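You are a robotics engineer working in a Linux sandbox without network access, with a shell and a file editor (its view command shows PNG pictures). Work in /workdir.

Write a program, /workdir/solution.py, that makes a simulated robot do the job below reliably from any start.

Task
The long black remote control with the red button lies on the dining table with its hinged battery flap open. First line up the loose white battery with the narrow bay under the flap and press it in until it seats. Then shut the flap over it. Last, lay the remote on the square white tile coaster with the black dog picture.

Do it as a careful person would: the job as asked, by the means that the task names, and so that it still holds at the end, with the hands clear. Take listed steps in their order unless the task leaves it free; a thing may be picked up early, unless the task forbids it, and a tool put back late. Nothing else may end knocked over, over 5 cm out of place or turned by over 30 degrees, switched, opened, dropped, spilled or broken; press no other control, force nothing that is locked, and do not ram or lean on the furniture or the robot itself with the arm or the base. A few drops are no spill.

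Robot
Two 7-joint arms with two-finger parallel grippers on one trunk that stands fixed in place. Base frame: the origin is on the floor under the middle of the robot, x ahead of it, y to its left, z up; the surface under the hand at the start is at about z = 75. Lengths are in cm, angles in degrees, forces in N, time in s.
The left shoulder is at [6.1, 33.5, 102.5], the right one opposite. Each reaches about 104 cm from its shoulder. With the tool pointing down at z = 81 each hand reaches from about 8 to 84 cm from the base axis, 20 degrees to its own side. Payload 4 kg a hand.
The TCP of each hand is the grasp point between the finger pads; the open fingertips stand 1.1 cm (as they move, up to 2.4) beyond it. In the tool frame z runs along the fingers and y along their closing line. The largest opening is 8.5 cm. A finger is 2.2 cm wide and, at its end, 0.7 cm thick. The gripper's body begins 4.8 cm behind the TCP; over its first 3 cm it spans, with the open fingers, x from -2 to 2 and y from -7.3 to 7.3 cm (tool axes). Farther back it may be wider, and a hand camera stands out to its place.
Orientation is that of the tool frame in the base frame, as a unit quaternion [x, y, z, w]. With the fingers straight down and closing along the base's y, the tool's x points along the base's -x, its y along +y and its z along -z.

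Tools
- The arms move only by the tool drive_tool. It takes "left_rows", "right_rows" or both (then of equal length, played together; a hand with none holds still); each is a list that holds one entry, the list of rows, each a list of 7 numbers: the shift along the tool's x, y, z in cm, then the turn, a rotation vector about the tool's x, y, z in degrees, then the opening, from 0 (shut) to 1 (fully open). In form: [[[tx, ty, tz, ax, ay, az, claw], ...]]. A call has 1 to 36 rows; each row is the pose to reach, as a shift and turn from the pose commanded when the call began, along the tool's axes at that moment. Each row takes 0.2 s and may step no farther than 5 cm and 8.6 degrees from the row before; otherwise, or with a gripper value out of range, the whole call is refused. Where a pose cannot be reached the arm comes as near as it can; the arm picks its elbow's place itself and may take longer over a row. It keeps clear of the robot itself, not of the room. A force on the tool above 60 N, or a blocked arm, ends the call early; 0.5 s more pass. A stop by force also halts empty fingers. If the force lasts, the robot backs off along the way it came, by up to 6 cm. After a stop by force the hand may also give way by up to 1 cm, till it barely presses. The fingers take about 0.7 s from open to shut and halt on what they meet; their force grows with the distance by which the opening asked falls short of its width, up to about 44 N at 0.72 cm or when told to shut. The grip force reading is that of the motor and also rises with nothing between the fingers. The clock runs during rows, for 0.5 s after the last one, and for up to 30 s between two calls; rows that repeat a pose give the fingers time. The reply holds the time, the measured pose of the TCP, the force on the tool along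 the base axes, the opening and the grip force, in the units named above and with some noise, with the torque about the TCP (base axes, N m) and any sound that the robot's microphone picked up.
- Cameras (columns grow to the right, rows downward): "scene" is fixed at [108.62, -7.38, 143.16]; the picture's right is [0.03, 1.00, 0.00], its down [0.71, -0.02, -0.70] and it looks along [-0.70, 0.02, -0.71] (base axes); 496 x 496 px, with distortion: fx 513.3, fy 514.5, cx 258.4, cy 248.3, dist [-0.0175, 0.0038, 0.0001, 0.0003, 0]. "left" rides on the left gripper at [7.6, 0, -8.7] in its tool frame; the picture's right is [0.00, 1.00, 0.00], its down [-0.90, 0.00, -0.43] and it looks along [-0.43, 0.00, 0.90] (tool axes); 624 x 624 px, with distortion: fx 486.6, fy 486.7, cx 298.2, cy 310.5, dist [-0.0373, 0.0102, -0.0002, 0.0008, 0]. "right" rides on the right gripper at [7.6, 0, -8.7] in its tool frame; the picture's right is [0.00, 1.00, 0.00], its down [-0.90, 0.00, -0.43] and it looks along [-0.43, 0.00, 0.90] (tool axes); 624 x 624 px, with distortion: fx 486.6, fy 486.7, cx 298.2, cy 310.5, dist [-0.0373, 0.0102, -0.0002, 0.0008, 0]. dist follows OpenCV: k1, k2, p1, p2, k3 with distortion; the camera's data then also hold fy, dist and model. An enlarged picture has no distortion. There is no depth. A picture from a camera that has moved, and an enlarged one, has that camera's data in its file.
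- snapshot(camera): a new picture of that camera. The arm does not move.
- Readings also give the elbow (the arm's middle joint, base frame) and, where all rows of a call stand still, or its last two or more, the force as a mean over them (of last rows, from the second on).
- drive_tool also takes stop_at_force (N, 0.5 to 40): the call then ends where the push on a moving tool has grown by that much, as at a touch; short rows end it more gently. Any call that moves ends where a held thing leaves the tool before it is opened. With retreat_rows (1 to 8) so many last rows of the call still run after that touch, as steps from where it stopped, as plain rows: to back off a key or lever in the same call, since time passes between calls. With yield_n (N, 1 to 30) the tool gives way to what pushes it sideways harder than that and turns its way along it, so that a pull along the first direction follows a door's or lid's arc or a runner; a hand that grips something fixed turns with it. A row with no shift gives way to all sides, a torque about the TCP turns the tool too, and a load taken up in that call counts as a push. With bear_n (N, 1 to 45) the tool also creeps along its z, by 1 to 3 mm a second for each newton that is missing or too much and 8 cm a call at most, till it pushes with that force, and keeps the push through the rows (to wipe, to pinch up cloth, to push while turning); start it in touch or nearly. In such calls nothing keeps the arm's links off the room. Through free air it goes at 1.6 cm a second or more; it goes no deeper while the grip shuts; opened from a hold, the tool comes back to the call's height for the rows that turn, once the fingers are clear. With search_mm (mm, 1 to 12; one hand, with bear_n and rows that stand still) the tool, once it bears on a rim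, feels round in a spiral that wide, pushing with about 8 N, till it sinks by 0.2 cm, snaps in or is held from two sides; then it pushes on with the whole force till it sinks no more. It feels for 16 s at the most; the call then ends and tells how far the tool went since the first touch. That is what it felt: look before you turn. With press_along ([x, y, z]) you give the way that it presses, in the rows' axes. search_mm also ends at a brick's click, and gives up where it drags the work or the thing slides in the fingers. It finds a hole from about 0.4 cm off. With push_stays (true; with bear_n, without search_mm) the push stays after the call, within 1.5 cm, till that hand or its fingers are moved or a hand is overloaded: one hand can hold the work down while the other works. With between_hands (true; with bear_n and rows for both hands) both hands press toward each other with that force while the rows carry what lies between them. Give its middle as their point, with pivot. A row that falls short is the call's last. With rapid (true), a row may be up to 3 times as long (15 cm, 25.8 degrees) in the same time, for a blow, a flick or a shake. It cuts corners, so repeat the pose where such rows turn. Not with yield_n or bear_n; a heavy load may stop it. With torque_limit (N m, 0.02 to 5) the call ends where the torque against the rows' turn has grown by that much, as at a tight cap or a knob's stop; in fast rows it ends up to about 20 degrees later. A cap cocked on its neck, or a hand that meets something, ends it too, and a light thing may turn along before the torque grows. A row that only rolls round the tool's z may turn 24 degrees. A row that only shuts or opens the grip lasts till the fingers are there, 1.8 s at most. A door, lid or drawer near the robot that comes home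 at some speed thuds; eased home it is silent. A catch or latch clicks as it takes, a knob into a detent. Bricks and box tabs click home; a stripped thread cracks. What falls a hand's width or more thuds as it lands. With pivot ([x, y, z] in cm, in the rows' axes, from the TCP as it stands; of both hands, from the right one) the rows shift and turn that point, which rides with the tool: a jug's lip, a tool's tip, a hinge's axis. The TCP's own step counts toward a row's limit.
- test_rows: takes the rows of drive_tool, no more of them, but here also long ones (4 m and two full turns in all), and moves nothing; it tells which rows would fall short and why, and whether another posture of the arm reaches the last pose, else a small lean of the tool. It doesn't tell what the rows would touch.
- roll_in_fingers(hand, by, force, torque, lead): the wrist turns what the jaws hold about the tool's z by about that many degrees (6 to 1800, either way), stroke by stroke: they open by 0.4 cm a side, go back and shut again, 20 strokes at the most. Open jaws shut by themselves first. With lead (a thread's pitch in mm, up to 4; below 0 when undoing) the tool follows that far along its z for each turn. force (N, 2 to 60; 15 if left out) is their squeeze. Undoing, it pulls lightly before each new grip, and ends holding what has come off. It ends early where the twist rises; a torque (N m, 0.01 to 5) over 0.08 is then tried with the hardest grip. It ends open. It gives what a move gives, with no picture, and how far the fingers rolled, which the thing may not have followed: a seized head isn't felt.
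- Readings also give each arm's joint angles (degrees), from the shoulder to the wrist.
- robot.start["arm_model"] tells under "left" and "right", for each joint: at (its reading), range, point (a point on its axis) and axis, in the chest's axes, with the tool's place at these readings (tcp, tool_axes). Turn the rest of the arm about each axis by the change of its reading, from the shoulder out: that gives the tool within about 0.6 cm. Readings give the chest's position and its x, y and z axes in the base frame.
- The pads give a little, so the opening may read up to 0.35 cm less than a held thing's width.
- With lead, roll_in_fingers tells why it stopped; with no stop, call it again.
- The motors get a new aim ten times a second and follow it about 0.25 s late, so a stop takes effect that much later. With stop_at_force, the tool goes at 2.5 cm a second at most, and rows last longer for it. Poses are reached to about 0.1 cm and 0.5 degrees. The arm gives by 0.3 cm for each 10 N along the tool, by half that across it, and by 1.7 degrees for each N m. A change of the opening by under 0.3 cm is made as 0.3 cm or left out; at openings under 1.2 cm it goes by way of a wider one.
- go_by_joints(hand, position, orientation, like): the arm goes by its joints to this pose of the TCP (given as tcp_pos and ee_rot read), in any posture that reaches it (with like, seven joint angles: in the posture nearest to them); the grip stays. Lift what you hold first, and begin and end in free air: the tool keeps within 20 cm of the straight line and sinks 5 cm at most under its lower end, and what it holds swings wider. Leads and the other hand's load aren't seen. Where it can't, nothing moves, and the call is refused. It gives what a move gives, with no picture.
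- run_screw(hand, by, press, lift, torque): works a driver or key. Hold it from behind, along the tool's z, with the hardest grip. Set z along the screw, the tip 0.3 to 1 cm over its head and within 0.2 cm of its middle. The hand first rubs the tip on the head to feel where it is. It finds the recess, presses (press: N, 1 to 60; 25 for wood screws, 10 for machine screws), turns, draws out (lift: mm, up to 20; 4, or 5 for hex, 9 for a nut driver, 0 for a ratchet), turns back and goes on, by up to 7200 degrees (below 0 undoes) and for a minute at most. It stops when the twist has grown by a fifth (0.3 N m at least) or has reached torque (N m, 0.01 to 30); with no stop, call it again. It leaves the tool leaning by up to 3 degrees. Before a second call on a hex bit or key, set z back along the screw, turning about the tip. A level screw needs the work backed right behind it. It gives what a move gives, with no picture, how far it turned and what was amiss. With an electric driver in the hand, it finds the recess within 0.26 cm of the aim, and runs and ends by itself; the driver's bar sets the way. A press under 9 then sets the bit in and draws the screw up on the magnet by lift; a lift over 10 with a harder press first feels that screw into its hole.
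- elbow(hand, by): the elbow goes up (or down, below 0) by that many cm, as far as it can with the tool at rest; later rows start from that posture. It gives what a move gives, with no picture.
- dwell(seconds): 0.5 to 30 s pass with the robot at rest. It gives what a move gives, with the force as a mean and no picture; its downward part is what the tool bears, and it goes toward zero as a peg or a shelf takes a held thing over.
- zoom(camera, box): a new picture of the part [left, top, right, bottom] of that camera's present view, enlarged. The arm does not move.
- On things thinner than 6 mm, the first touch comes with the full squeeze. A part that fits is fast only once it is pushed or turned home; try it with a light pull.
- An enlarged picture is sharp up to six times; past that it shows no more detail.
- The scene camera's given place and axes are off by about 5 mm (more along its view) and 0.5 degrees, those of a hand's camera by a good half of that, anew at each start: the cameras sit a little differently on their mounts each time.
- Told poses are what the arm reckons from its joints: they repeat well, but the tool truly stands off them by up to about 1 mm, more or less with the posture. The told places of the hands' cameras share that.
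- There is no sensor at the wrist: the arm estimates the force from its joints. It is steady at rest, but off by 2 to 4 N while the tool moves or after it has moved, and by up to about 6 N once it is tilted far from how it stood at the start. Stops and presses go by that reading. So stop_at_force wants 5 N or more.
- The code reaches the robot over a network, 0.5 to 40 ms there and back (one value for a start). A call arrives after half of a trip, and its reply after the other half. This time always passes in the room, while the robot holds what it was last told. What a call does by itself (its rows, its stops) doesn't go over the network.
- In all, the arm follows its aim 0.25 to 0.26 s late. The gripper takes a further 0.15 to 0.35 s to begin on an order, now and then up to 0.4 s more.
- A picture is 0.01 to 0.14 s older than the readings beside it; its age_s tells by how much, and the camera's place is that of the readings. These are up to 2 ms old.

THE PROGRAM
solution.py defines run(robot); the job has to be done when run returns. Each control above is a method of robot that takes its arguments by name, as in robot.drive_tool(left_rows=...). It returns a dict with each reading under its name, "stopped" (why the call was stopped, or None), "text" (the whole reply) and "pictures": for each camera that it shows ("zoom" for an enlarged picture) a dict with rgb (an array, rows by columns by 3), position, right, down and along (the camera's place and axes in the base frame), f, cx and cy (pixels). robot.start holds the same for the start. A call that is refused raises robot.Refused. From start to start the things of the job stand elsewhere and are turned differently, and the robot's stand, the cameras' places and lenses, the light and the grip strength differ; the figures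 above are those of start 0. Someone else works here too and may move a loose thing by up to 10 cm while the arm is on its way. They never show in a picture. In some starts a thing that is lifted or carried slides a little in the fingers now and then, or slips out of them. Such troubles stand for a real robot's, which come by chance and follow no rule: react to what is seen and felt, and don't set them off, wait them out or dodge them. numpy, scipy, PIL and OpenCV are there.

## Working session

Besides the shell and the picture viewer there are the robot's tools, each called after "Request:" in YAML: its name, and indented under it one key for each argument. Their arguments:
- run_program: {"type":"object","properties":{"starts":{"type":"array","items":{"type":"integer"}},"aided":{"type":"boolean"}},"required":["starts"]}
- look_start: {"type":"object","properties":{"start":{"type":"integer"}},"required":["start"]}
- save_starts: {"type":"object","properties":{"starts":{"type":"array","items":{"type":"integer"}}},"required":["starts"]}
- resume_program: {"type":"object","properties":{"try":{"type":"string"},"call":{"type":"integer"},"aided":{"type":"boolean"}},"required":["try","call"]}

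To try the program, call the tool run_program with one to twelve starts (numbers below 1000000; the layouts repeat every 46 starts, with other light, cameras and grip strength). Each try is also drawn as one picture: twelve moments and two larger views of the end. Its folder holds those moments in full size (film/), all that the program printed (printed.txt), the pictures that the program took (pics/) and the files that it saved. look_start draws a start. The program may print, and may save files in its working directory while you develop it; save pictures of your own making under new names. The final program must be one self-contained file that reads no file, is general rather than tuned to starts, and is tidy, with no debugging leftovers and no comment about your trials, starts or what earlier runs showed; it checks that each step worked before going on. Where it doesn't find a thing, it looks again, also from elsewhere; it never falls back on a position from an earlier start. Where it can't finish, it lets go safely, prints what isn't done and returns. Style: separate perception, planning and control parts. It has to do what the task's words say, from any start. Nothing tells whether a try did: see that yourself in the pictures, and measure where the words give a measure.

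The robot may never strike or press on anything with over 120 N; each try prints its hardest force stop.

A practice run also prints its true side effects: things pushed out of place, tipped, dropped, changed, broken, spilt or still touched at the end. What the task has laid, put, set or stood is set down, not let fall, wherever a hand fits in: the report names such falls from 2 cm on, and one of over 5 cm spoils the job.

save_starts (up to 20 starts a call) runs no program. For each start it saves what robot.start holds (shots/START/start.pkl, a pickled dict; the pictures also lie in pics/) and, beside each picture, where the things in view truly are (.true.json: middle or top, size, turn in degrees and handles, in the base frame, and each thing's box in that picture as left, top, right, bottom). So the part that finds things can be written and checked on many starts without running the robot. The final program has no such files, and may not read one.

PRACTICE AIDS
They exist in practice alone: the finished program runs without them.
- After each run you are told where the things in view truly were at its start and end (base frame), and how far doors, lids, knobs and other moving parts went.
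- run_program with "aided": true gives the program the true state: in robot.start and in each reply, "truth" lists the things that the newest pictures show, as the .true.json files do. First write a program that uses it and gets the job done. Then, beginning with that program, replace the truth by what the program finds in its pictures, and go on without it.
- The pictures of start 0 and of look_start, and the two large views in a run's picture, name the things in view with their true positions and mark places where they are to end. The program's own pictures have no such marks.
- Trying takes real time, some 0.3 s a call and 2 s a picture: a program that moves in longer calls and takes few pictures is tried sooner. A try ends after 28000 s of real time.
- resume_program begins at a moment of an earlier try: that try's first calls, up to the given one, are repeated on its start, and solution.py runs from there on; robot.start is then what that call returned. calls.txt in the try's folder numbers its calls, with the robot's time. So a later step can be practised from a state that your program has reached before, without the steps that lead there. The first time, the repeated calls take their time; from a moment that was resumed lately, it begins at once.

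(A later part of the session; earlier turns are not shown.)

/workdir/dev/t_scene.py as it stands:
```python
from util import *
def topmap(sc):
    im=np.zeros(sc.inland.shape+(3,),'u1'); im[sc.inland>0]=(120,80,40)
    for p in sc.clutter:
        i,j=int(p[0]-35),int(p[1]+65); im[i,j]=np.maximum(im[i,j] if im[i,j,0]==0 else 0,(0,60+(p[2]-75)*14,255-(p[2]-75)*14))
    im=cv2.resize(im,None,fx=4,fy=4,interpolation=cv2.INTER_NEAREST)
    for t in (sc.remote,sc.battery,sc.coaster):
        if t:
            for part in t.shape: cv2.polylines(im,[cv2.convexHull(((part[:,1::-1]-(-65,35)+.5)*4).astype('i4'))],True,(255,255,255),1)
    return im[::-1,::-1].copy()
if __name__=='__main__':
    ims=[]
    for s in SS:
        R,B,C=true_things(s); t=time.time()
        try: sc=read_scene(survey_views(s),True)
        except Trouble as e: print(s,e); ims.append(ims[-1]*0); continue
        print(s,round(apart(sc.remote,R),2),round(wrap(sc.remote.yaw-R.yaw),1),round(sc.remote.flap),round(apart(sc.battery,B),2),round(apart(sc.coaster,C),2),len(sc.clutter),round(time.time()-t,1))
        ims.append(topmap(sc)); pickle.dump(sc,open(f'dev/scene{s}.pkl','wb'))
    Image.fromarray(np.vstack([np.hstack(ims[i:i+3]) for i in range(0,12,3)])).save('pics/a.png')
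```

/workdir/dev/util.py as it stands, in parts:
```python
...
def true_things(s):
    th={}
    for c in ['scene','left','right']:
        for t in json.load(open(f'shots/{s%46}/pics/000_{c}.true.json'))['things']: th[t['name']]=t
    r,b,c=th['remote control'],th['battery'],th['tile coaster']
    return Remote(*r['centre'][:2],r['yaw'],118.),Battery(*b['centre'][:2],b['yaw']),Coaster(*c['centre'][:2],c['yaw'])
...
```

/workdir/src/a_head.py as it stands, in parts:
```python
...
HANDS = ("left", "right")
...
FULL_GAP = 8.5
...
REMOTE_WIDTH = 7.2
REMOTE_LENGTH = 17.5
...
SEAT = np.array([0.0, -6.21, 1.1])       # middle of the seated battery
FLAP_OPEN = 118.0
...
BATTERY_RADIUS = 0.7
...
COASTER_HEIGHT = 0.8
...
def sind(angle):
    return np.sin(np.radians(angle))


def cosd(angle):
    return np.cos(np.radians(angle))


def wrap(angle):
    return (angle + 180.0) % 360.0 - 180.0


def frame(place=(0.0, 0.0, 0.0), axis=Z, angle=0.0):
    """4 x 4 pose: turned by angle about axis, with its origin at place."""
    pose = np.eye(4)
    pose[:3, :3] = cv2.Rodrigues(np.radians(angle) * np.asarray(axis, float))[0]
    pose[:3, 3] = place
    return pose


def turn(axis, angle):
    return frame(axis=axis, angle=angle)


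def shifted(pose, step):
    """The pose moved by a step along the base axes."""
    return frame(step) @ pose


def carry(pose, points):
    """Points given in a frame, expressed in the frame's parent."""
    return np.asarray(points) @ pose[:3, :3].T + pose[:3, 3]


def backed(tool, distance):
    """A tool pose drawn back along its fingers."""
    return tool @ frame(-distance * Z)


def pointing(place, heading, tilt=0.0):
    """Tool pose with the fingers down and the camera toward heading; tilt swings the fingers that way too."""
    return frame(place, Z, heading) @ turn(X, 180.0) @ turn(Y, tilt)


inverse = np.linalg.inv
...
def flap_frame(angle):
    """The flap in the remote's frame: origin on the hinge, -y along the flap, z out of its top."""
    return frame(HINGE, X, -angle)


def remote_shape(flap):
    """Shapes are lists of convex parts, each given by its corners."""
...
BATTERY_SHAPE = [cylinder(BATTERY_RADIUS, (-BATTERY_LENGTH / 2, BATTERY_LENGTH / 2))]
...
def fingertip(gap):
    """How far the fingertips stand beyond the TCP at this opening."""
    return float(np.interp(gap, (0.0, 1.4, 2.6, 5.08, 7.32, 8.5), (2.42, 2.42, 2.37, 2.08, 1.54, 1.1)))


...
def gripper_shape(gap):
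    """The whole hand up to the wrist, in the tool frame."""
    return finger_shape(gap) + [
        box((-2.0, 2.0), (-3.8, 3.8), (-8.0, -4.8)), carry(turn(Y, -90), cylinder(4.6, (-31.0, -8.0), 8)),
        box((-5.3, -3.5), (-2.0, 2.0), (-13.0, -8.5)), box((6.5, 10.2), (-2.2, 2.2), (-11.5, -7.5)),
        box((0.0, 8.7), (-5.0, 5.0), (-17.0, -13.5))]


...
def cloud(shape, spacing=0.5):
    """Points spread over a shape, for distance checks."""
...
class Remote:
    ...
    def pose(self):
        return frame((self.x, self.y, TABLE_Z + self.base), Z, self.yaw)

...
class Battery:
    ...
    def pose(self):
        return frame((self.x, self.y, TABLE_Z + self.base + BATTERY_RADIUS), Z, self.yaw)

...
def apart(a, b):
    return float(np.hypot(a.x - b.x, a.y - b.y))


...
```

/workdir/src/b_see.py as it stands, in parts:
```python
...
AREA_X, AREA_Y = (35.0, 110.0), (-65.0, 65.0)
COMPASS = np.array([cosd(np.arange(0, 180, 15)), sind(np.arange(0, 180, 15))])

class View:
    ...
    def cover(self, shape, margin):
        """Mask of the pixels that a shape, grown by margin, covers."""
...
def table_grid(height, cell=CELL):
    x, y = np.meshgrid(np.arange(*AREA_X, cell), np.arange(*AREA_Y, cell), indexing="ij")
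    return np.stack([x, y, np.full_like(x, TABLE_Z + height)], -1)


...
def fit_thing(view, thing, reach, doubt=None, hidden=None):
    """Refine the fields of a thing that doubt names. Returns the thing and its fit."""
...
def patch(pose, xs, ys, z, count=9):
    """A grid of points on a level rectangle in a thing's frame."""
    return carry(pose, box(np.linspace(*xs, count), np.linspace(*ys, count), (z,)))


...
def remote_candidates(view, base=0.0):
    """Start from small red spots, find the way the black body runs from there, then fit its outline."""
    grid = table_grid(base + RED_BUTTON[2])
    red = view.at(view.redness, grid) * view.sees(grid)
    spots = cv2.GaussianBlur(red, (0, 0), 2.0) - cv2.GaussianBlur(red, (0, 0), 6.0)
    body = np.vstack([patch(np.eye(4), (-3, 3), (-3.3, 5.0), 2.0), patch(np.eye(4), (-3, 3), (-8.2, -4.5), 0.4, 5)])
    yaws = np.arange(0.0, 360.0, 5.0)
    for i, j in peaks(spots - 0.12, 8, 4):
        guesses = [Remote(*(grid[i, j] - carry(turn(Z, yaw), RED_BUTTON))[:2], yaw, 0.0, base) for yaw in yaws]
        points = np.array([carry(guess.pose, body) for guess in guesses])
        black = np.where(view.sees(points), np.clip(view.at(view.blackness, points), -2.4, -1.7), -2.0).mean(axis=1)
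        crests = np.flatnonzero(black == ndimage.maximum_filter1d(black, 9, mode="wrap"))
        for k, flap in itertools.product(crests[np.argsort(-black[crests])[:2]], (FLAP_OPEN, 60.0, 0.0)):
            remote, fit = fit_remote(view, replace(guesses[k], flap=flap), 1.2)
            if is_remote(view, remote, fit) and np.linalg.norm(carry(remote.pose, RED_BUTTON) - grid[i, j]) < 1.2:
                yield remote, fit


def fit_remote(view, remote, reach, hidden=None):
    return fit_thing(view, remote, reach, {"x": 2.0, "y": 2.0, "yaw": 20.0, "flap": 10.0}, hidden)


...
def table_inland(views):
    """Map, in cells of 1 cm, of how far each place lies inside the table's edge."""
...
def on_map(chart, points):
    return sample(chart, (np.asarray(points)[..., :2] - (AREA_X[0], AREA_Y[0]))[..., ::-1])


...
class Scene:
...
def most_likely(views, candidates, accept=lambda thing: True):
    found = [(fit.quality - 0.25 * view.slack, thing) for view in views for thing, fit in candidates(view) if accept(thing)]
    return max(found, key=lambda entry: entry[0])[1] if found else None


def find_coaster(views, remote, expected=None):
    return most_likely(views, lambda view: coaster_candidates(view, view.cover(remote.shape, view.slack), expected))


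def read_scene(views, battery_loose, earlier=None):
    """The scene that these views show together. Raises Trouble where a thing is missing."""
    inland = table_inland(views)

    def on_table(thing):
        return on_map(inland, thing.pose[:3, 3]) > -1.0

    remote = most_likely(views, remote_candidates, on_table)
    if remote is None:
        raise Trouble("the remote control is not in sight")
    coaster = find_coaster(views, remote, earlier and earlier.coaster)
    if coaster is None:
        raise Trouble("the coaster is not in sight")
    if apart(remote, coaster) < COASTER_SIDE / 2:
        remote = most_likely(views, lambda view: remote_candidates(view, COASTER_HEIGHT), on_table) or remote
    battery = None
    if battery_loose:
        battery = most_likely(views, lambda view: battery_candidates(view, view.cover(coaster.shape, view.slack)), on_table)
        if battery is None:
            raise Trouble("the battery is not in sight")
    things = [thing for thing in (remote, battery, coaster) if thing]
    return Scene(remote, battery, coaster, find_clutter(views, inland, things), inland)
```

View /workdir/pics/a.png

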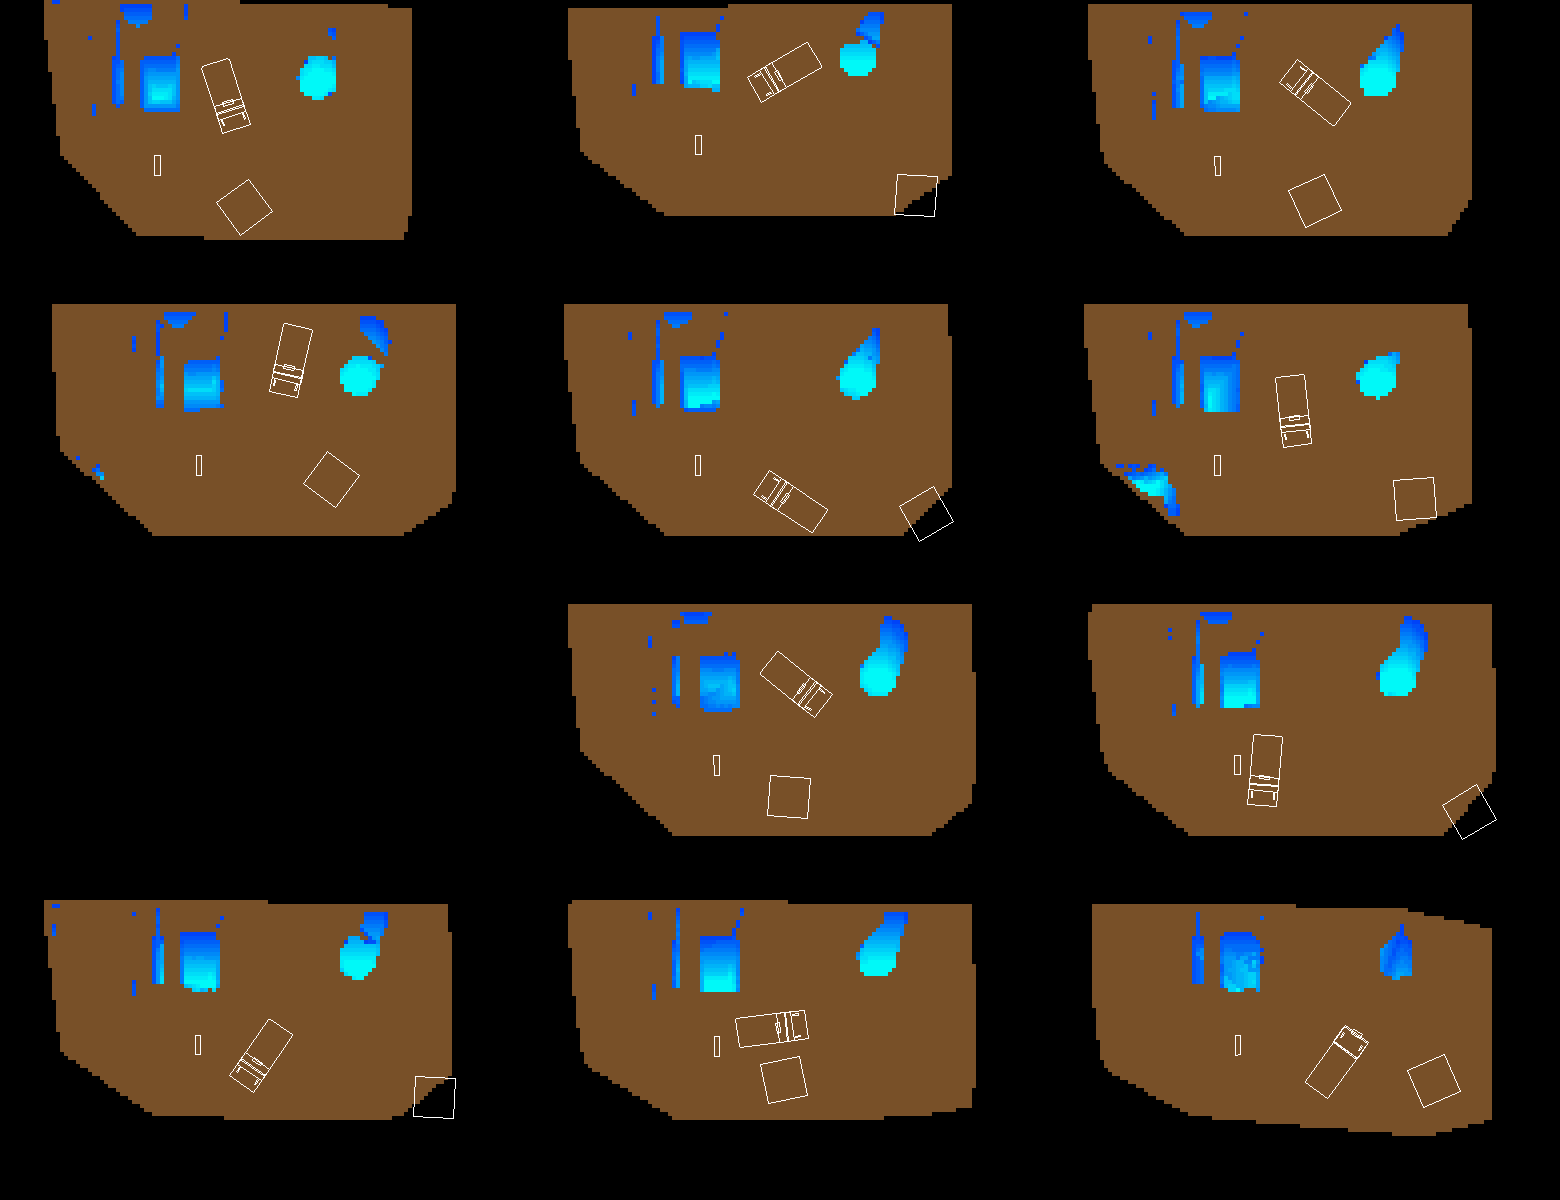

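```bash
cd /workdir; python3 - <<'E'
s=open('src/b_see.py').read()
s=s.replace('''def find_coaster(views, remote, expected=None):''','''def find_remote(views, inland, base=0.0):
    """The best fit of the remote; the flap's angle is the one that suits all views together."""
    remote = most_likely(views, lambda view: remote_candidates(view, base),
                         lambda thing: on_map(inland, thing.pose[:3, 3]) > -8.0)
    if remote is None:
        return None
    trials = [[(view, *fit_remote(view, replace(remote, flap=flap), 0.6 + view.slack)) for view in views]
              for flap in FLAP_GUESSES]
    fits = max(trials, key=lambda trial: sum(fit.match * fit.seen for _, _, fit in trial))
    return max(fits, key=lambda entry: entry[2].quality - 0.25 * entry[0].slack)[1]


def find_coaster(views, remote, expected=None):''')
s=s.replace('''    def on_table(thing):
        return on_map(inland, thing.pose[:3, 3]) > -1.0

    remote = most_likely(views, remote_candidates, on_table)
''','''    remote = find_remote(views, inland)
''').replace('''    inland = table_inland(views)

    remote =''','''    inland = table_inland(views)
    remote =''')
s=s.replace("remote = most_likely(views, lambda view: remote_candidates(view, COASTER_HEIGHT), on_table) or remote","remote = find_remote(views, inland, COASTER_HEIGHT) or remote")
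s=s.replace('''view.cover(coaster.shape, view.slack)), on_table)''','''view.cover(coaster.shape, view.slack)),
                              lambda thing: on_map(inland, thing.pose[:3, 3]) > -1.0)''')
s=s.replace("(FLAP_OPEN, 60.0, 0.0)):","FLAP_GUESSES):")
s=s.replace("COMPASS =","FLAP_GUESSES = (FLAP_OPEN, 75.0, 35.0, 0.0)\nCOMPASS =")
s=s.replace('''    return fit_thing(view, remote, reach, {"x": 2.0, "y": 2.0, "yaw": 20.0, "flap": 10.0}, hidden)
''','''    found, fit = fit_thing(view, remote, reach, {"x": 2.0, "y": 2.0, "yaw": 20.0, "flap": 5.0}, hidden)
    return replace(found, flap=float(np.clip(found.flap, 0.0, 125.0))), fit
''')
open('src/b_see.py','w').write(s)
E
cat > src/c_plan.py <<'E'
# ======================================================================================
# Planning
# ======================================================================================

APPROACH = 9.0                           # a grip is looked at from this far back along the fingers
LEAST_ROOM, AMPLE_ROOM = 0.6, 2.5        # clearance that is needed, and that is enough
EASY = 0.8                               # most strain at a place of our own choosing
BATTERY_BITE = 0.3                       # how far the fingertips go below the battery's axis
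BAY_LEAN = 15.0                          # the hand leans away from the open flap by this much
BATTERY_IN_BAY = frame(SEAT, X, BAY_LEAN)
BATTERY_BY_BAY = shifted(BATTERY_IN_BAY, (0.0, -2.2, 2.8))


class Arm:
    """What an arm can reach, from its model."""

    def __init__(self, start, name):
        model = start["arm_model"][name]
        shoulder, elbow, wrist = np.array(model["point"])[[1, 3, 5]]
        self.name = name
        self.shoulder = np.asarray(start["chest position"]) + shoulder @ np.asarray(start["chest axes"])
        self.upper, self.fore, self.hand = (np.linalg.norm(b - a) for a, b in
                                            ((shoulder, elbow), (elbow, wrist), (wrist, model["tcp"])))
        self.span = self.upper + self.fore - 1.5
        self.roll_sign = -np.sign(np.dot(model["axis"][6], np.asarray(model["tool_axes"])[2]))

    def to_wrist(self, tools):
        return tools[..., :3, 3] - self.hand * tools[..., :3, 2] - self.shoulder

    def azimuth(self, tools):
        line = self.to_wrist(tools)
        return np.degrees(np.arctan2(line[..., 1], line[..., 0]))

    def roll(self, tools):
        """How far the hand is rolled from having its camera on the far side; about what the last joint reads."""
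        x, z = tools[..., :3, 0], tools[..., :3, 2]
        level = x + x[..., 2:] / (1 - z[..., 2:]) * (z - Z)
        return wrap(np.degrees(np.arctan2(level[..., 1], level[..., 0])) - self.azimuth(tools))

    def heading(self, tools):
        return self.azimuth(tools) + self.roll(tools)

    def strain(self, tools):
        """0 for a comfortable pose, 1 at the limit of the arm's stretch, roll or wrist bend."""
        line = self.to_wrist(tools)
        stretch = np.linalg.norm(line, axis=-1)
        fold = np.arccos(np.clip((stretch ** 2 + self.fore ** 2 - self.upper ** 2) / (2 * stretch * self.fore), -1, 1))
        pitch, azimuth = np.arcsin(line[..., 2] / stretch) - fold, np.radians(self.azimuth(tools))
        forearm = np.stack([np.cos(pitch) * np.cos(azimuth), np.cos(pitch) * np.sin(azimuth), np.sin(pitch)], -1)
        bend = np.degrees(np.arccos(np.clip(np.sum(forearm * tools[..., :3, 2], axis=-1), -1, 1)))
        return np.maximum(0.0, np.max([1 + (stretch - self.span) / 8, (40 - stretch) / 10,
                                       (np.abs(self.roll(tools)) - 70) / 70, (bend - 80) / 25], axis=0))

    def within_reach(self, tool):
        """The pose drawn in toward the shoulder as far as needed."""
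        line = self.to_wrist(tool)
        excess = max(0.0, 1 - np.sqrt(self.span ** 2 - line[2] ** 2) / np.hypot(*line[:2]))
        return shifted(tool, -excess * line * (1, 1, 0))

    def blend(self, a, b, shares, turned=None, roll=None):
        """Poses part way from a to b, turning the way round that the wrist allows."""
        first = self.azimuth(a) + (self.roll(a) if roll is None else roll)
        last = self.heading(b)
        swing_a, swing_b = (Rotation.from_matrix(pointing(0, heading)[:3, :3].T @ tool[:3, :3]).as_rotvec(degrees=True)
                            for tool, heading in ((a, first), (b, last)))
        return [pointing(a[:3, 3] + share * (b[:3, 3] - a[:3, 3]), first + part * (last - first))
                @ turn(swing_a + part * (swing_b - swing_a), 1.0)
                for share, part in zip(shares, shares if turned is None else turned)]

    def path(self, waypoints, step, angle, roll=None):
        """Poses through the waypoints, after the first, at most step cm and about angle degrees apart."""
        poses = []
        for a, b in zip(waypoints, waypoints[1:]):
            probe = [a] + self.blend(a, b, np.arange(1, 9) / 8, roll=roll)
            swept = 8 * max(turned_by(p, q) for p, q in zip(probe, probe[1:]))
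            count = max(1, int(np.ceil(max(np.linalg.norm(b[:3, 3] - a[:3, 3]) / step, swept / angle))))
            poses += self.blend(a, b, np.arange(1, count + 1) / count, roll=roll)
            roll = None
        return poses


def turned_by(a, b):
    return np.degrees(np.arccos(np.clip((np.trace(a[:3, :3].T @ b[:3, :3]) - 1) / 2, -1, 1)))


@lru_cache(maxsize=None)
def gripper_cloud(gap):
    parts = gripper_shape(gap)
    return np.vstack([cloud(parts[:6], 0.4), cloud(parts[6:], 1.0)])


def nearest(tree, points):
    """Least distance from the points to those of a tree, up to AMPLE_ROOM."""
    if tree.n:
        points = points[np.all((points > tree.mins - AMPLE_ROOM) & (points < tree.maxes + AMPLE_ROOM), axis=1)]
    if not tree.n or not len(points):
        return AMPLE_ROOM
    return min(AMPLE_ROOM, tree.query(points, distance_upper_bound=AMPLE_ROOM)[0].min())


def cramped(room):
    """Cost of a small clearance."""
    return (1 - room / AMPLE_ROOM) ** 2 * 2


# ---- ways to hold and press the things -------------------------------------------------

@dataclass(frozen=True)
class Grip:
    name: tuple
    hold: np.ndarray                     # the tool in the thing's frame
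    opening: float
    width: float
    lift: float                          # how high the thing is carried; 0 to drag it
    cost: float


def body_grips(flap):
    """Across the remote's width, upright or slanted from either end, wherever the flap leaves room."""
    own = cKDTree(cloud(remote_shape(flap), 0.3))
    for along, heading, tilt in itertools.product((1.0, 3.0, 5.0, 6.5, -2.3), (90, -90), (0, 15, 30, 42, 54)):
        hold = backed(pointing((0.0, along, 0.35 + 1.1 * sind(tilt)), heading, tilt), fingertip(REMOTE_WIDTH))
        hand = np.vstack([carry(backed(hold, back), gripper_cloud(FULL_GAP)) for back in (-0.45, 1.5, 3.5, 6.0)])
        if nearest(own, hand[np.abs(hand[:, 0]) < 4.1]) > 0.8:
            yield Grip(("body", along, heading, tilt), hold, FULL_GAP, REMOTE_WIDTH, 2.5,
                       0.06 * abs(along - 1.0) + 0.012 * tilt)


def flap_grips(flap):
    """A pinch on the open flap's side, to draw in a remote whose body is out of reach."""
    for side, slant in itertools.product((1, -1), (25, 35, 45) if flap > 100 else ()):
        hold = np.eye(4)
        fingers, closing = np.array([side * sind(slant), cosd(slant), 0.0]), -side * Z
        hold[:3] = np.c_[np.cross(closing, fingers), closing, fingers, (-1.5 * side, -3.2, -0.75)]
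        yield Grip(("flap", side, slant), backed(flap_frame(flap) @ hold, fingertip(1.7)), 4.3, 1.7, 0.0, 1.5)


@lru_cache(maxsize=None)
def remote_grips(flap):
    return [*body_grips(flap), *flap_grips(flap)]


def battery_grip(heading, tilt=0, lean=0):
    """Upright grips suit the bay; slanted ones only serve to fetch the battery."""
    drop = BATTERY_BITE - 1.1 * sind(tilt) + (0.1 if tilt else 0.0)
    hold = turn(X, lean) @ backed(pointing(-drop * Z, heading, tilt), fingertip(1.4))
    return Grip(("battery", heading, tilt, lean), hold, 2.2 if lean else 2.8, 2 * BATTERY_RADIUS, 2.0,
                0.02 * tilt + 0.05 * abs(lean))


UPRIGHT_GRIPS = [battery_grip(heading) for heading in (0, 180)]
BATTERY_GRIPS = [battery_grip(*choice) for choice in itertools.product((0, 180), (0, 20, 35, 50), (0, 15, -15))]


def flap_push(angle, heading):
    """The shut hand in the remote's frame, with the edge of its fingertips on the flap at this angle."""
    return backed(pointing(carry(flap_frame(angle), (0.0, -4.2, 0.0)) + (0.0, 1.1, 0.1), heading), fingertip(0.0))


def behind_flap(heading):
    return backed(pointing((0.0, 2.0, 5.8), heading), fingertip(0.0))


def battery_push(height, heading):
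    """The shut hand in the remote's frame, with its fingertips at this height over the bay."""
    return backed(pointing((0.0, SEAT[1] - 0.2, height), heading), fingertip(0.0))


def pressing_poses(heading):
    return np.array([shifted(behind_flap(heading), 5 * Z), behind_flap(heading), flap_push(60, heading),
                     flap_push(0, heading), battery_push(1.8, heading), battery_push(10.0, heading)])


def bay_poses(grip):
    return np.array([BATTERY_BY_BAY @ grip.hold, BATTERY_IN_BAY @ grip.hold, backed(BATTERY_IN_BAY @ grip.hold, 6.0)])


# ---- choosing the hand, the grip, the place and the way --------------------------------

@dataclass(frozen=True)
class Plan:
    arm: Arm
    grip: Grip
    route: list                          # tool poses from the grip on
    goal: object = None                  # the thing as it is to lie


class Planner:
    """Plans for one scene. Each kind of plan comes as a series, the cheapest first."""

    def __init__(self, arms, scene, failures):
        self.arms, self.scene, self.failures = arms, scene, failures
        things = {"remote": scene.remote, "battery": scene.battery, "coaster": scene.coaster}
        self.trees = {name: cKDTree(cloud(thing.shape, 0.4) if thing else np.zeros((0, 3))) for name, thing in things.items()}
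        self.trees["clutter"] = cKDTree(scene.clutter)

    def room(self, tool, points, ignore):
        """Clearance of points that ride with the tool, from all but the things named."""
        points = carry(tool, points)
        return min(nearest(tree, points) - (0.5 if name == "clutter" else 0.0) + 0.0
                   for name, tree in self.trees.items() if name not in ignore)

    def hand_room(self, tool, gap, ignore):
        """Clearance of the hand on its way down to a pose."""
        way = [backed(tool, back) for back in (0, 2, 5, APPROACH)] + [shifted(backed(tool, APPROACH), 5 * Z)]
        return min(self.room(pose, gripper_cloud(gap), ignore) for pose in way)

    def grasps(self, thing, grips, ignore):
        """(cost, arm, grip) for each grip that an arm can take on the thing as it lies."""
        options = []
        for arm, grip in itertools.product(self.arms, grips):
            tool = thing.pose @ grip.hold
            strain = arm.strain(np.array([tool, backed(tool, 4.0)])).max()
            room = self.hand_room(tool, grip.opening, ignore) if strain <= 1 else 0.0
            if room >= LEAST_ROOM:
                options.append((grip.cost + strain + cramped(room) + self.failures[arm.name, grip.name], arm, grip))
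        return sorted(options, key=lambda option: option[0])

    def route(self, arm, start, end, lifts, points, ignore):
        """A low way between two tool poses: straight if that is clear, else round or over. (cost, poses) or None."""
        line = (end[:3, 3] - start[:3, 3]) * (1, 1, 0)
        sideways = np.cross(Z, line) / max(np.linalg.norm(line), 1e-6)
        bends = [(0.5, 0.5, 0), (0.6, 0.0, 0), (1.0, 0.0, 0), (0.4, 1.0, 0)]
        bends += [(share, turned, side * aside) for aside in (6, 12, 18) for side in (1, -1)
                  for share, turned in ((0.5, 0.5), (0.8, 1.0), (0.3, 0.0))]
        best = None
        for lift, (share, turned, aside) in itertools.product(lifts, bends):
            cost = 0.25 * (lift - lifts[0]) + 0.03 * abs(aside) + 0.1 * abs(share - turned)
            if best and cost >= best[0] - 0.05:
                continue
            first, last = (shifted(pose, max(0.0, start[2, 3] + lift - pose[2, 3]) * Z) for pose in (start, end))
            middle = shifted(arm.blend(first, last, [share], [turned])[0], aside * sideways)
            poses = arm.path([first, middle, last, end], 2.0, 12.0)
            if arm.strain(np.array(poses)).max() > 1.03 or on_map(self.scene.inland, middle[:3, 3]) < 2.0 and aside:
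                continue
            rooms = np.array(list(itertools.takewhile(lambda room: room >= LEAST_ROOM,
                                                      (self.room(pose, points, ignore) for pose in poses))))
            cost += 0.15 * cramped(rooms).sum()
            if len(rooms) == len(poses) and (best is None or cost < best[0]):
                best = cost, [start, first, middle, last, end]
        return best

    def transfers(self, name, thing, grips, goals, costs, suits=lambda goal: True):
        """Plans that carry a thing to one of the goals."""
        poses = np.array([goal.pose for goal in goals]).reshape(-1, 4, 4)
        options = []
        for cost, arm, grip in self.grasps(thing, grips, {name}):
            start, ends = thing.pose @ grip.hold, poses @ grip.hold
            strain = arm.strain(ends)
            effort = (np.linalg.norm(poses[:, :2, 3] - thing.pose[:2, 3], axis=1) * 0.015
                      + np.abs(arm.heading(ends) - arm.heading(start)) * 0.003) * (1 if grip.lift else 3)
            total = np.where(strain <= 1, cost + costs + strain + effort, np.inf)
            options += [(total[k], arm, grip, goals[k]) for k in np.argsort(total)[:30:3] if np.isfinite(total[k])]
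        plans = []
        for cost, arm, grip, goal in sorted(options, key=lambda option: option[0])[:80]:
            while plans and plans[0][0] < cost + 0.3:
                yield plans.pop(0)[1]
            ignore = {name, "coaster"} if getattr(goal, "base", 0) or thing.base else {name}
            end = goal.pose @ grip.hold
            if goal.base > thing.base and not grip.lift or self.hand_room(end, grip.opening, ignore) < LEAST_ROOM or not suits(goal):
                continue
            load = carry(inverse(thing.pose @ grip.hold), self.trees[name].data)
            lift = grip.lift + max(0.0, goal.base - thing.base)
            way = self.route(arm, thing.pose @ grip.hold, end, (lift, lift + 2.0) if grip.lift else (0.0,),
                             np.vstack([gripper_cloud(grip.width), load]), ignore)
            if way:
                plans = sorted(plans + [(cost + way[0], Plan(arm, grip, way[1], goal))], key=lambda entry: entry[0])
        yield from (plan for _, plan in plans)

    def battery_looks(self):
        """Plans that bring a hand's camera over the battery."""
        battery = self.scene.battery
        for _, arm, grip in self.grasps(battery, BATTERY_GRIPS, {"battery", "remote", "coaster"}):
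            yield Plan(arm, grip, [backed(battery.pose @ grip.hold, APPROACH)])

    def supported(self, remote):
        """Does the remote lie flat on the table, with table under the places that get pressed?"""
        return remote.base == 0 and on_map(self.scene.inland, carry(remote.pose, SEAT - 2 * Y)) > 0.5

    def insertions(self):
        """Plans that take the battery to the bay, with its plus end to the plus contact."""
        remote, battery = self.scene.remote, self.scene.battery
        if not self.supported(remote) or nearest(self.trees["coaster"], self.trees["remote"].data) < 0.3:
            return
        for _, arm, grip in self.grasps(battery, UPRIGHT_GRIPS, {"battery"}):
            if self.bay_is_free(remote, arm, grip):
                start, (beside, seated, _) = battery.pose @ grip.hold, remote.pose @ bay_poses(grip)
                load = carry(inverse(grip.hold), cloud(BATTERY_SHAPE))
                way = self.route(arm, start, beside, (3.0, 6.0, 9.0), np.vstack([gripper_cloud(grip.width), load]), {"battery"})
                if way:
                    yield Plan(arm, grip, way[1] + [seated])

    def bay_is_free(self, remote, arm, grip):
        tools = remote.pose @ bay_poses(grip)
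        return arm.strain(tools).max() <= 1 and all(
            self.room(tool, gripper_cloud(2.2), {"battery", "remote"}) >= LEAST_ROOM for tool in tools[:3])

    def presses(self, remote=None):
        """Plans that bring a shut hand upright over the bay and the flap."""
        remote = remote or self.scene.remote
        options = []
        for arm, heading in itertools.product(self.arms if self.supported(remote) else (), (90, -90)):
            tools, grip = remote.pose @ pressing_poses(heading), Grip(("press", heading), behind_flap(heading), 0, 0, 0, 0)
            strain = arm.strain(tools).max()
            if strain <= 1 and min(self.room(tool, gripper_cloud(0.0), {"battery", "remote", "coaster"}) for tool in tools) >= LEAST_ROOM:
                options.append((strain + self.failures[arm.name, grip.name], Plan(arm, grip, list(tools), heading)))
        return [plan for _, plan in sorted(options, key=lambda option: option[0])]

    def layings(self):
        """Plans that lay the remote on the middle of the coaster."""
        remote, goals = self.scene.remote, self.on_coaster()
        grips = [grip for grip in remote_grips(round(remote.flap, -1)) if grip.lift]
        return self.transfers("remote", remote, grips, goals, np.zeros(len(goals)))

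    def on_coaster(self):
        coaster = self.scene.coaster
        return [replace(self.scene.remote, x=coaster.x, y=coaster.y, yaw=yaw, base=COASTER_HEIGHT) for yaw in range(0, 360, 10)]

    def free_places(self, thing, outline, margins, yaw_step):
        """Places on the bare table for a thing with this outline, with a cost for lying near anything."""
        grid = table_grid(0.5, 1.0)
        room = self.scene.inland - 2.0
        for name, margin in margins.items():
            if self.trees[name].n:
                flat = cKDTree(self.trees[name].data[:, :2])
                room = np.minimum(room, flat.query(grid[..., :2], distance_upper_bound=20.0)[0].clip(0, 20) - margin)
        spots = grid[::2, ::2][room[::2, ::2] > 0]
        spots = spots[np.min([np.linalg.norm(spots - arm.shoulder, axis=1) - arm.span for arm in self.arms], axis=0) < 12]
        goals, costs = [], []
        for yaw in range(0, 360, yaw_step):
            least = on_map(room, spots[:, None] + carry(turn(Z, yaw), outline)).min(axis=1)
            goals += [replace(thing, x=x, y=y, yaw=yaw, base=0.0) for x, y, _ in spots[least > 0]]
            costs += list(0.1 * np.maximum(0, 4 - least[least > 0]))
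        return goals, np.array(costs)

    def remote_moves(self, to_insert, to_shut):
        """Plans that move the remote to where the steps still to come can be done, or else nearer to there."""
        remote, battery = self.scene.remote, self.scene.battery
        outline = patch(np.eye(4), (-REMOTE_WIDTH / 2, REMOTE_WIDTH / 2), (-REMOTE_LENGTH / 2, REMOTE_LENGTH / 2), 0, 5)
        goals, costs = self.free_places(remote, outline, {"clutter": 4.0, "battery": 5.0, "coaster": 2.5}, 15)
        poses = np.array([goal.pose for goal in goals]).reshape(-1, 1, 4, 4)

        def least_strain(choices):
            strain = np.min([arm.strain(poses @ holds).max(axis=1) + cost for arm, holds, cost in choices]
                            or [np.zeros(len(goals))], axis=0)
            return np.where(strain <= EASY, strain, 3 + np.minimum(strain, 4) / 2)

        ends = np.array([goal.pose for goal in self.on_coaster()])
        finals = [(arm, grip.hold[None], grip.cost) for arm, grip in itertools.product(self.arms, remote_grips(0))
                  if grip.cost < 0.5 and arm.strain(ends @ grip.hold).min() <= EASY]
        costs = costs + least_strain(finals) * (0.5 if to_shut else 1.0)
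        if to_shut:
            costs += least_strain([(arm, pressing_poses(heading)[[0, 3]], 0.0) for arm in self.arms for heading in (90, -90)])
        if to_insert:
            picks = self.grasps(battery, UPRIGHT_GRIPS, {"battery", "remote"})
            costs += least_strain([(arm, bay_poses(grip), 0.0) for _, arm, grip in picks])
            bays = poses[:, 0] @ BATTERY_BY_BAY
            toward = (battery.pose[:3, 3] - bays[:, :3, 3]) * (1, 1, 0)
            costs += 0.01 * np.linalg.norm(toward, axis=1) + 0.02 * np.maximum(0, np.sum(toward * poses[:, 0, :3, 1], axis=1))
        same = np.array([apart(goal, remote) < 3 and abs(wrap(goal.yaw - remote.yaw)) < 20 for goal in goals], bool)
        return self.transfers("remote", remote, remote_grips(round(remote.flap / 3) * 3), goals, np.where(same, np.inf, costs))

    def battery_moves(self):
        """Plans that move the battery to where an upright hand can take it."""
        battery = self.scene.battery
        outline = patch(np.eye(4), (-2.5, 2.5), (-0.7, 0.7), 0, 2)
        goals, costs = self.free_places(battery, outline, {"clutter": 7.0, "remote": 6.0, "coaster": 4.0}, 30)
        poses = np.array([goal.pose for goal in goals]).reshape(-1, 4, 4)
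        strain = np.min([arm.strain(poses @ grip.hold) for arm in self.arms for grip in UPRIGHT_GRIPS], axis=0)
        return self.transfers("battery", battery, BATTERY_GRIPS, goals, np.where(strain <= EASY, costs + strain, np.inf))


E
cat src/a_head.py src/b_see.py src/c_plan.py > dev/sol.py
python3 dev/t_scene.py
cat > dev/t_plan.py <<'E'
from util import *
def synth(s):
    R,B,C=true_things(s)
    sc=pickle.load(open('dev/scene9.pkl','rb'))   # battery at (68.1,20)
    d=np.array([B.x-68.1,B.y-20,0])
    grid=table_grid(0,1.0)
    inl=np.minimum(grid[...,0]-(51+d[0]),grid[...,1]+46-d[1]); inl=np.minimum(inl,45-grid[...,1])
    return Scene(R,B,C,sc.clutter+d,inl)
def show(p,arms=None):
    return f"{p.arm.name} {p.grip.name} -> "+(f"({p.goal.x:.0f},{p.goal.y:.0f},{p.goal.yaw:.0f})" if hasattr(p.goal,'x') else '')+f" strain {p.arm.strain(np.array(p.route)).max():.2f} lift {p.route[min(1,len(p.route)-1)][2,3]-p.route[0][2,3]:.1f}"
if __name__=='__main__':
  for s in (map(int,sys.argv[1:]) if sys.argv[1:] else range(46)):
    d=start(s); arms=[Arm(d,h) for h in HANDS]; sc=synth(s); t=time.time(); line=f'{s:2d} R({sc.remote.x:.0f},{sc.remote.y:.0f},{sc.remote.yaw:.0f}) '
    for k in range(4):
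        P=Planner(arms,sc,Counter()); p=next(P.insertions(),None)
        if p and P.presses(): line+=' | INS '+show(p); break
        p=next(P.remote_moves(True,True),None)
        if p is None: line+=' | STUCK'; break
        line+=' | MOVE '+show(p); sc=replace(sc,remote=p.goal)
    sc=replace(sc,battery=None,remote=replace(sc.remote,flap=0.))
    for k in range(3):
        P=Planner(arms,sc,Counter()); p=next(P.layings(),None)
        if p: line+=' | LAY '+show(p); break
        p=next(P.remote_moves(False,False),None)
        if p is None: line+=' | STUCK'; break
        line+=' | MOVE '+show(p); sc=replace(sc,remote=p.goal)
    print(line.replace("'",''),f'{time.time()-t:.0f}s',flush=True)
E
python3 dev/t_plan.py
```

```text
2 0.13 -0.1 117 0.1 0.16 2313 3.0
3 0.11 0.5 117 0.25 0.14 2132 2.9
5 0.1 0.3 116 0.1 0.07 2535 3.0
8 0.55 0.6 118 0.27 0.33 2297 3.3
9 0.31 0.4 118 0.02 0.25 2551 2.8
11 0.39 0.3 117 0.08 0.27 2868 3.0
12 the remote control is not in sight
17 0.19 -0.4 121 0.3 0.29 2428 3.3
22 0.11 -0.1 117 0.16 0.25 2807 3.0
25 0.12 0.3 117 0.19 0.91 2439 3.4
27 0.11 0.0 120 0.36 0.35 2473 3.4
29 0.12 -0.6 116 0.1 0.08 1350 3.5
 0 R(64,-4,32)  | MOVE right (body, 3.0, -90, 0) -> (61,-9,180) strain 0.25 lift 2.5 | INS left (battery, 180, 0, 0) ->  strain 0.17 lift 3.0 | LAY right (body, 1.0, -90, 0) -> (58,-30,160) strain 0.00 lift 3.3 1s
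 1 R(83,6,62)  | MOVE left (body, 1.0, -90, 30) -> (57,17,180) strain 0.76 lift 2.5 | INS left (battery, 180, 0, 0) ->  strain 0.00 lift 3.0 | LAY left (body, 1.0, 90, 0) -> (59,0,180) strain 0.02 lift 3.3 0s
 2 R(86,8,-72)  | MOVE left (body, -2.3, 90, 54) -> (65,-17,210) strain 0.00 lift 2.5 | INS left (battery, 180, 0, 0) ->  strain 0.03 lift 3.0 | LAY right (body, 1.0, 90, 0) -> (58,3,240) strain 0.07 lift 3.3 0s
 3 R(92,-2,-150)  | MOVE right (flap, -1, 45) -> (67,-13,210) strain 0.64 lift 0.0 | INS left (battery, 180, 0, 0) ->  strain 0.64 lift 3.0 | LAY right (body, 1.0, 90, 0) -> (60,-34,210) strain 0.18 lift 3.3 0s
 4 R(77,-9,-35)  | MOVE right (body, -2.3, 90, 42) -> (63,-3,225) strain 0.35 lift 2.5 | INS left (battery, 180, 0, 0) ->  strain 0.20 lift 3.0 | LAY right (body, 1.0, 90, 0) -> (60,-18,220) strain 0.21 lift 3.3 0s
 5 R(86,-4,141)  | MOVE right (flap, -1, 35) -> (65,-21,225) strain 0.54 lift 0.0 | INS left (battery, 180, 0, 0) ->  strain 0.24 lift 3.0 | LAY right (body, 1.0, 90, 0) -> (59,-4,230) strain 0.00 lift 3.3 2s
 6 R(66,8,-91)  | INS left (battery, 180, 0, 0) ->  strain 0.70 lift 3.0 | LAY left (body, 1.0, 90, 30) -> (67,-9,270) strain 0.00 lift 3.3 0s
 7 R(72,-1,27)  | MOVE left (body, 1.0, -90, 30) -> (59,1,165) strain 0.72 lift 2.5 | INS left (battery, 180, 0, 0) ->  strain 0.17 lift 3.0 | LAY right (body, 1.0, -90, 0) -> (57,-29,160) strain 0.00 lift 3.3 0s
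 8 R(94,-8,-103)  | MOVE left (body, -2.3, 90, 54) -> (59,3,195) strain 0.72 lift 2.5 | INS left (battery, 180, 0, 0) ->  strain 0.18 lift 3.0 | LAY right (body, 1.0, -90, 0) -> (64,-18,170) strain 0.10 lift 3.3 0s
 9 R(59,-4,146)  | INS left (battery, 180, 0, 0) ->  strain 0.39 lift 3.0 | LAY right (body, 1.0, -90, 0) -> (56,-37,150) strain 0.00 lift 3.3 0s
10 R(83,5,-92)  | MOVE left (body, -2.3, 90, 42) -> (61,-9,180) strain 0.02 lift 2.5 | INS left (battery, 180, 0, 0) ->  strain 0.03 lift 3.0 | LAY right (body, 1.0, -90, 0) -> (56,-39,150) strain 0.00 lift 3.3 0s
11 R(82,1,-84)  | MOVE left (body, -2.3, 90, 42) -> (61,-9,180) strain 0.02 lift 2.5 | INS left (battery, 180, 0, 0) ->  strain 0.04 lift 3.0 | LAY right (body, 1.0, -90, 0) -> (60,-30,160) strain 0.00 lift 3.3 0s
12 R(57,14,40)  | INS left (battery, 180, 0, 0) ->  strain 0.93 lift 3.0 | LAY left (body, 1.0, -90, 0) -> (57,-5,40) strain 0.00 lift 3.3 0s
13 R(92,-1,43)  | MOVE right (flap, 1, 45) -> (59,11,15) strain 0.24 lift 0.0 | INS left (battery, 180, 0, 0) ->  strain 0.89 lift 6.0 | LAY left (body, 1.0, -90, 30) -> (60,-28,40) strain 0.11 lift 3.3 1s
14 R(88,0,-84)  | MOVE left (body, -2.3, 90, 54) -> (65,-21,225) strain 0.21 lift 2.5 | INS left (battery, 180, 0, 0) ->  strain 0.24 lift 3.0 | LAY right (body, 1.0, 90, 0) -> (57,-1,230) strain 0.02 lift 3.3 1s
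15 R(63,-3,-128)  | INS left (battery, 180, 0, 0) ->  strain 0.19 lift 3.0 | LAY right (body, 1.0, 90, 15) -> (60,-23,230) strain 0.03 lift 3.3 0s
16 R(71,-2,167)  | MOVE right (body, 1.0, -90, 30) -> (59,3,180) strain 0.00 lift 2.5 | INS left (battery, 180, 0, 0) ->  strain 0.04 lift 3.0 | LAY right (body, 1.0, -90, 0) -> (57,-35,150) strain 0.06 lift 3.3 1s
17 R(88,-5,-39)  | MOVE right (body, -2.3, 90, 54) -> (65,-21,240) strain 0.14 lift 2.5 | INS left (battery, 180, 0, 0) ->  strain 0.51 lift 3.0 | LAY right (body, 1.0, 90, 0) -> (60,-3,240) strain 0.00 lift 3.3 0s
18 R(79,1,100)  | MOVE right (body, 1.0, -90, 30) -> (57,7,180) strain 0.07 lift 2.5 | INS left (battery, 180, 0, 0) ->  strain 0.04 lift 3.0 | LAY right (body, 3.0, -90, 0) -> (59,-11,180) strain 0.00 lift 3.3 1s
19 R(70,6,-77)  | MOVE left (body, -2.3, 90, 42) -> (69,29,255) strain 0.00 lift 2.5 | INS left (battery, 180, 0, 0) ->  strain 0.81 lift 3.0 | LAY left (body, 1.0, 90, 30) -> (70,-12,240) strain 0.00 lift 3.3 2s
20 R(82,6,-108)  | MOVE left (body, -2.3, 90, 42) -> (65,-5,195) strain 0.00 lift 2.5 | INS left (battery, 180, 0, 0) ->  strain 0.66 lift 3.0 | LAY right (body, 1.0, -90, 0) -> (62,-23,170) strain 0.24 lift 3.3 0s
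21 R(63,6,-2)  | MOVE left (body, 3.0, 90, 0) -> (63,11,180) strain 0.59 lift 2.5 | INS left (battery, 180, 0, 0) ->  strain 0.56 lift 3.0 | LAY right (body, 1.0, -90, 30) -> (61,-12,160) strain 0.00 lift 3.3 0s
22 R(67,8,-95)  | INS left (battery, 180, 0, 0) ->  strain 0.62 lift 3.0 | LAY right (body, 1.0, 90, 30) -> (56,-43,300) strain 0.00 lift 3.3 0s
23 R(70,9,-70)  | MOVE left (body, -2.3, 90, 42) -> (65,7,195) strain 0.02 lift 2.5 | INS left (battery, 180, 0, 0) ->  strain 0.65 lift 3.0 | LAY left (body, 1.0, 90, 30) -> (60,-15,200) strain 0.00 lift 3.3 0s
24 R(81,-4,-107)  | MOVE left (body, -2.3, 90, 42) -> (63,-11,180) strain 0.00 lift 2.5 | INS left (battery, 180, 0, 0) ->  strain 0.64 lift 3.0 | LAY right (body, 1.0, -90, 0) -> (61,-34,160) strain 0.02 lift 3.3 0s
25 R(70,-1,-125)  | MOVE left (body, -2.3, 90, 42) -> (63,-11,180) strain 0.00 lift 2.5 | INS left (battery, 180, 0, 0) ->  strain 0.78 lift 3.0 | LAY right (body, 1.0, -90, 0) -> (60,-43,150) strain 0.02 lift 3.3 1s
26 R(90,-2,-8)  | MOVE left (flap, 1, 45) -> (63,7,270) strain 0.16 lift 0.0 | INS left (battery, 180, 0, 0) ->  strain 0.76 lift 3.0 | LAY right (body, 1.0, 90, 15) -> (59,-32,270) strain 0.08 lift 3.3 1s
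27 R(77,1,7)  | MOVE left (body, 1.0, -90, 42) -> (65,29,165) strain 0.64 lift 2.5 | INS left (battery, 180, 0, 0) ->  strain 0.93 lift 3.0 | LAY left (body, 1.0, -90, 15) -> (65,-2,110) strain 0.26 lift 3.3 4s
28 R(84,3,-25)  | MOVE right (body, -2.3, 90, 54) -> (67,-19,225) strain 0.35 lift 2.5 | INS left (battery, 180, 0, 0) ->  strain 0.59 lift 3.0 | LAY right (body, 1.0, 90, 15) -> (62,2,240) strain 0.04 lift 3.3 0s
29 R(69,-10,55)  | MOVE right (body, 1.0, -90, 15) -> (63,-9,180) strain 0.07 lift 2.5 | INS left (battery, 180, 0, 0) ->  strain 0.78 lift 3.0 | LAY right (body, 1.0, -90, 0) -> (64,-34,160) strain 0.02 lift 3.3 0s
30 R(71,2,93)  | MOVE right (body, 3.0, -90, 15) -> (63,5,180) strain 0.04 lift 2.5 | INS left (battery, 180, 0, 0) ->  strain 0.63 lift 3.0 | LAY right (body, 1.0, -90, 15) -> (60,-16,170) strain 0.07 lift 3.3 0s
31 R(76,2,39)  | MOVE left (body, 1.0, -90, 15) -> (63,1,180) strain 0.89 lift 2.5 | INS left (battery, 180, 0, 0) ->  strain 0.78 lift 3.0 | LAY right (body, 1.0, -90, 15) -> (74,-18,150) strain 0.02 lift 3.3 1s
32 R(79,-5,29)  | MOVE left (body, 1.0, -90, 42) -> (65,11,165) strain 0.66 lift 2.5 | INS left (battery, 180, 0, 0) ->  strain 0.53 lift 3.0 | LAY right (body, 1.0, -90, 30) -> (62,-25,150) strain 0.00 lift 3.3 0s
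33 R(84,0,-95)  | MOVE left (body, -2.3, 90, 42) -> (61,9,210) strain 0.00 lift 2.5 | INS left (battery, 180, 0, 0) ->  strain 0.06 lift 3.0 | LAY left (body, 1.0, 90, 15) -> (61,-12,220) strain 0.11 lift 3.3 0s
34 R(90,-7,70)  | MOVE right (body, 6.5, -90, 54) -> (61,3,165) strain 0.20 lift 2.5 | INS left (battery, 180, 0, 0) ->  strain 0.02 lift 3.0 | LAY right (body, 1.0, -90, 15) -> (57,-22,160) strain 0.00 lift 3.3 0s
35 R(70,-11,-175)  | MOVE right (body, 1.0, -90, 15) -> (61,-9,180) strain 0.40 lift 2.5 | INS left (battery, 180, 0, 0) ->  strain 0.03 lift 3.0 | LAY right (body, 1.0, -90, 0) -> (56,-31,160) strain 0.00 lift 3.3 1s
36 R(81,-3,-36)  | MOVE right (body, -2.3, 90, 42) -> (63,-7,225) strain 0.32 lift 2.5 | INS left (battery, 180, 0, 0) ->  strain 0.11 lift 3.0 | LAY right (body, 1.0, 90, 0) -> (58,-22,230) strain 0.01 lift 3.3 0s
37 R(92,-10,52)  | MOVE left (body, 6.5, -90, 54) -> (61,25,150) strain 0.48 lift 2.5 | INS left (battery, 180, 0, 0) ->  strain 0.79 lift 3.0 | LAY right (body, 1.0, -90, 30) -> (63,-12,150) strain 0.00 lift 3.3 15s
38 R(63,13,-65)  | MOVE left (body, 3.0, 90, 0) -> (61,7,180) strain 0.00 lift 2.5 | INS left (battery, 180, 0, 0) ->  strain 0.00 lift 3.0 | LAY right (body, 1.0, -90, 15) -> (59,-17,170) strain 0.03 lift 3.3 0s
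39 R(56,2,-154)  | INS left (battery, 180, 0, 0) ->  strain 0.19 lift 3.0 | LAY right (body, 1.0, -90, 0) -> (57,-30,160) strain 0.16 lift 3.3 0s
40 R(86,-7,99)  | MOVE right (body, 1.0, -90, 42) -> (57,5,180) strain 0.04 lift 2.5 | INS left (battery, 180, 0, 0) ->  strain 0.04 lift 3.0 | LAY right (body, 1.0, -90, 0) -> (62,-14,180) strain 0.02 lift 3.3 0s
41 R(87,-0,0)  | STUCK | STUCK 5s
42 R(80,1,133)  | MOVE right (body, 3.0, -90, 30) -> (63,7,180) strain 0.00 lift 2.5 | INS left (battery, 180, 0, 0) ->  strain 0.67 lift 3.0 | LAY right (body, 1.0, -90, 15) -> (62,-11,170) strain 0.18 lift 3.3 0s
43 R(82,1,-47)  | MOVE right (body, -2.3, 90, 42) -> (65,-11,225) strain 0.26 lift 2.5 | INS left (battery, 180, 0, 0) ->  strain 0.14 lift 3.0 | LAY right (body, 1.0, 90, 0) -> (56,-23,230) strain 0.04 lift 3.3 0s
44 R(76,5,117)  | MOVE right (body, 1.0, -90, 30) -> (59,3,180) strain 0.00 lift 2.5 | INS left (battery, 180, 0, 0) ->  strain 0.05 lift 3.0 | LAY right (body, 1.0, -90, 0) -> (59,-22,170) strain 0.05 lift 3.3 0s
45 R(62,-9,116)  | MOVE right (body, 3.0, -90, 0) -> (61,-9,180) strain 0.00 lift 2.5 | INS left (battery, 180, 0, 0) ->  strain 0.03 lift 3.0 | LAY right (body, 1.0, -90, 0) -> (58,-33,160) strain 0.01 lift 3.3 1s
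```

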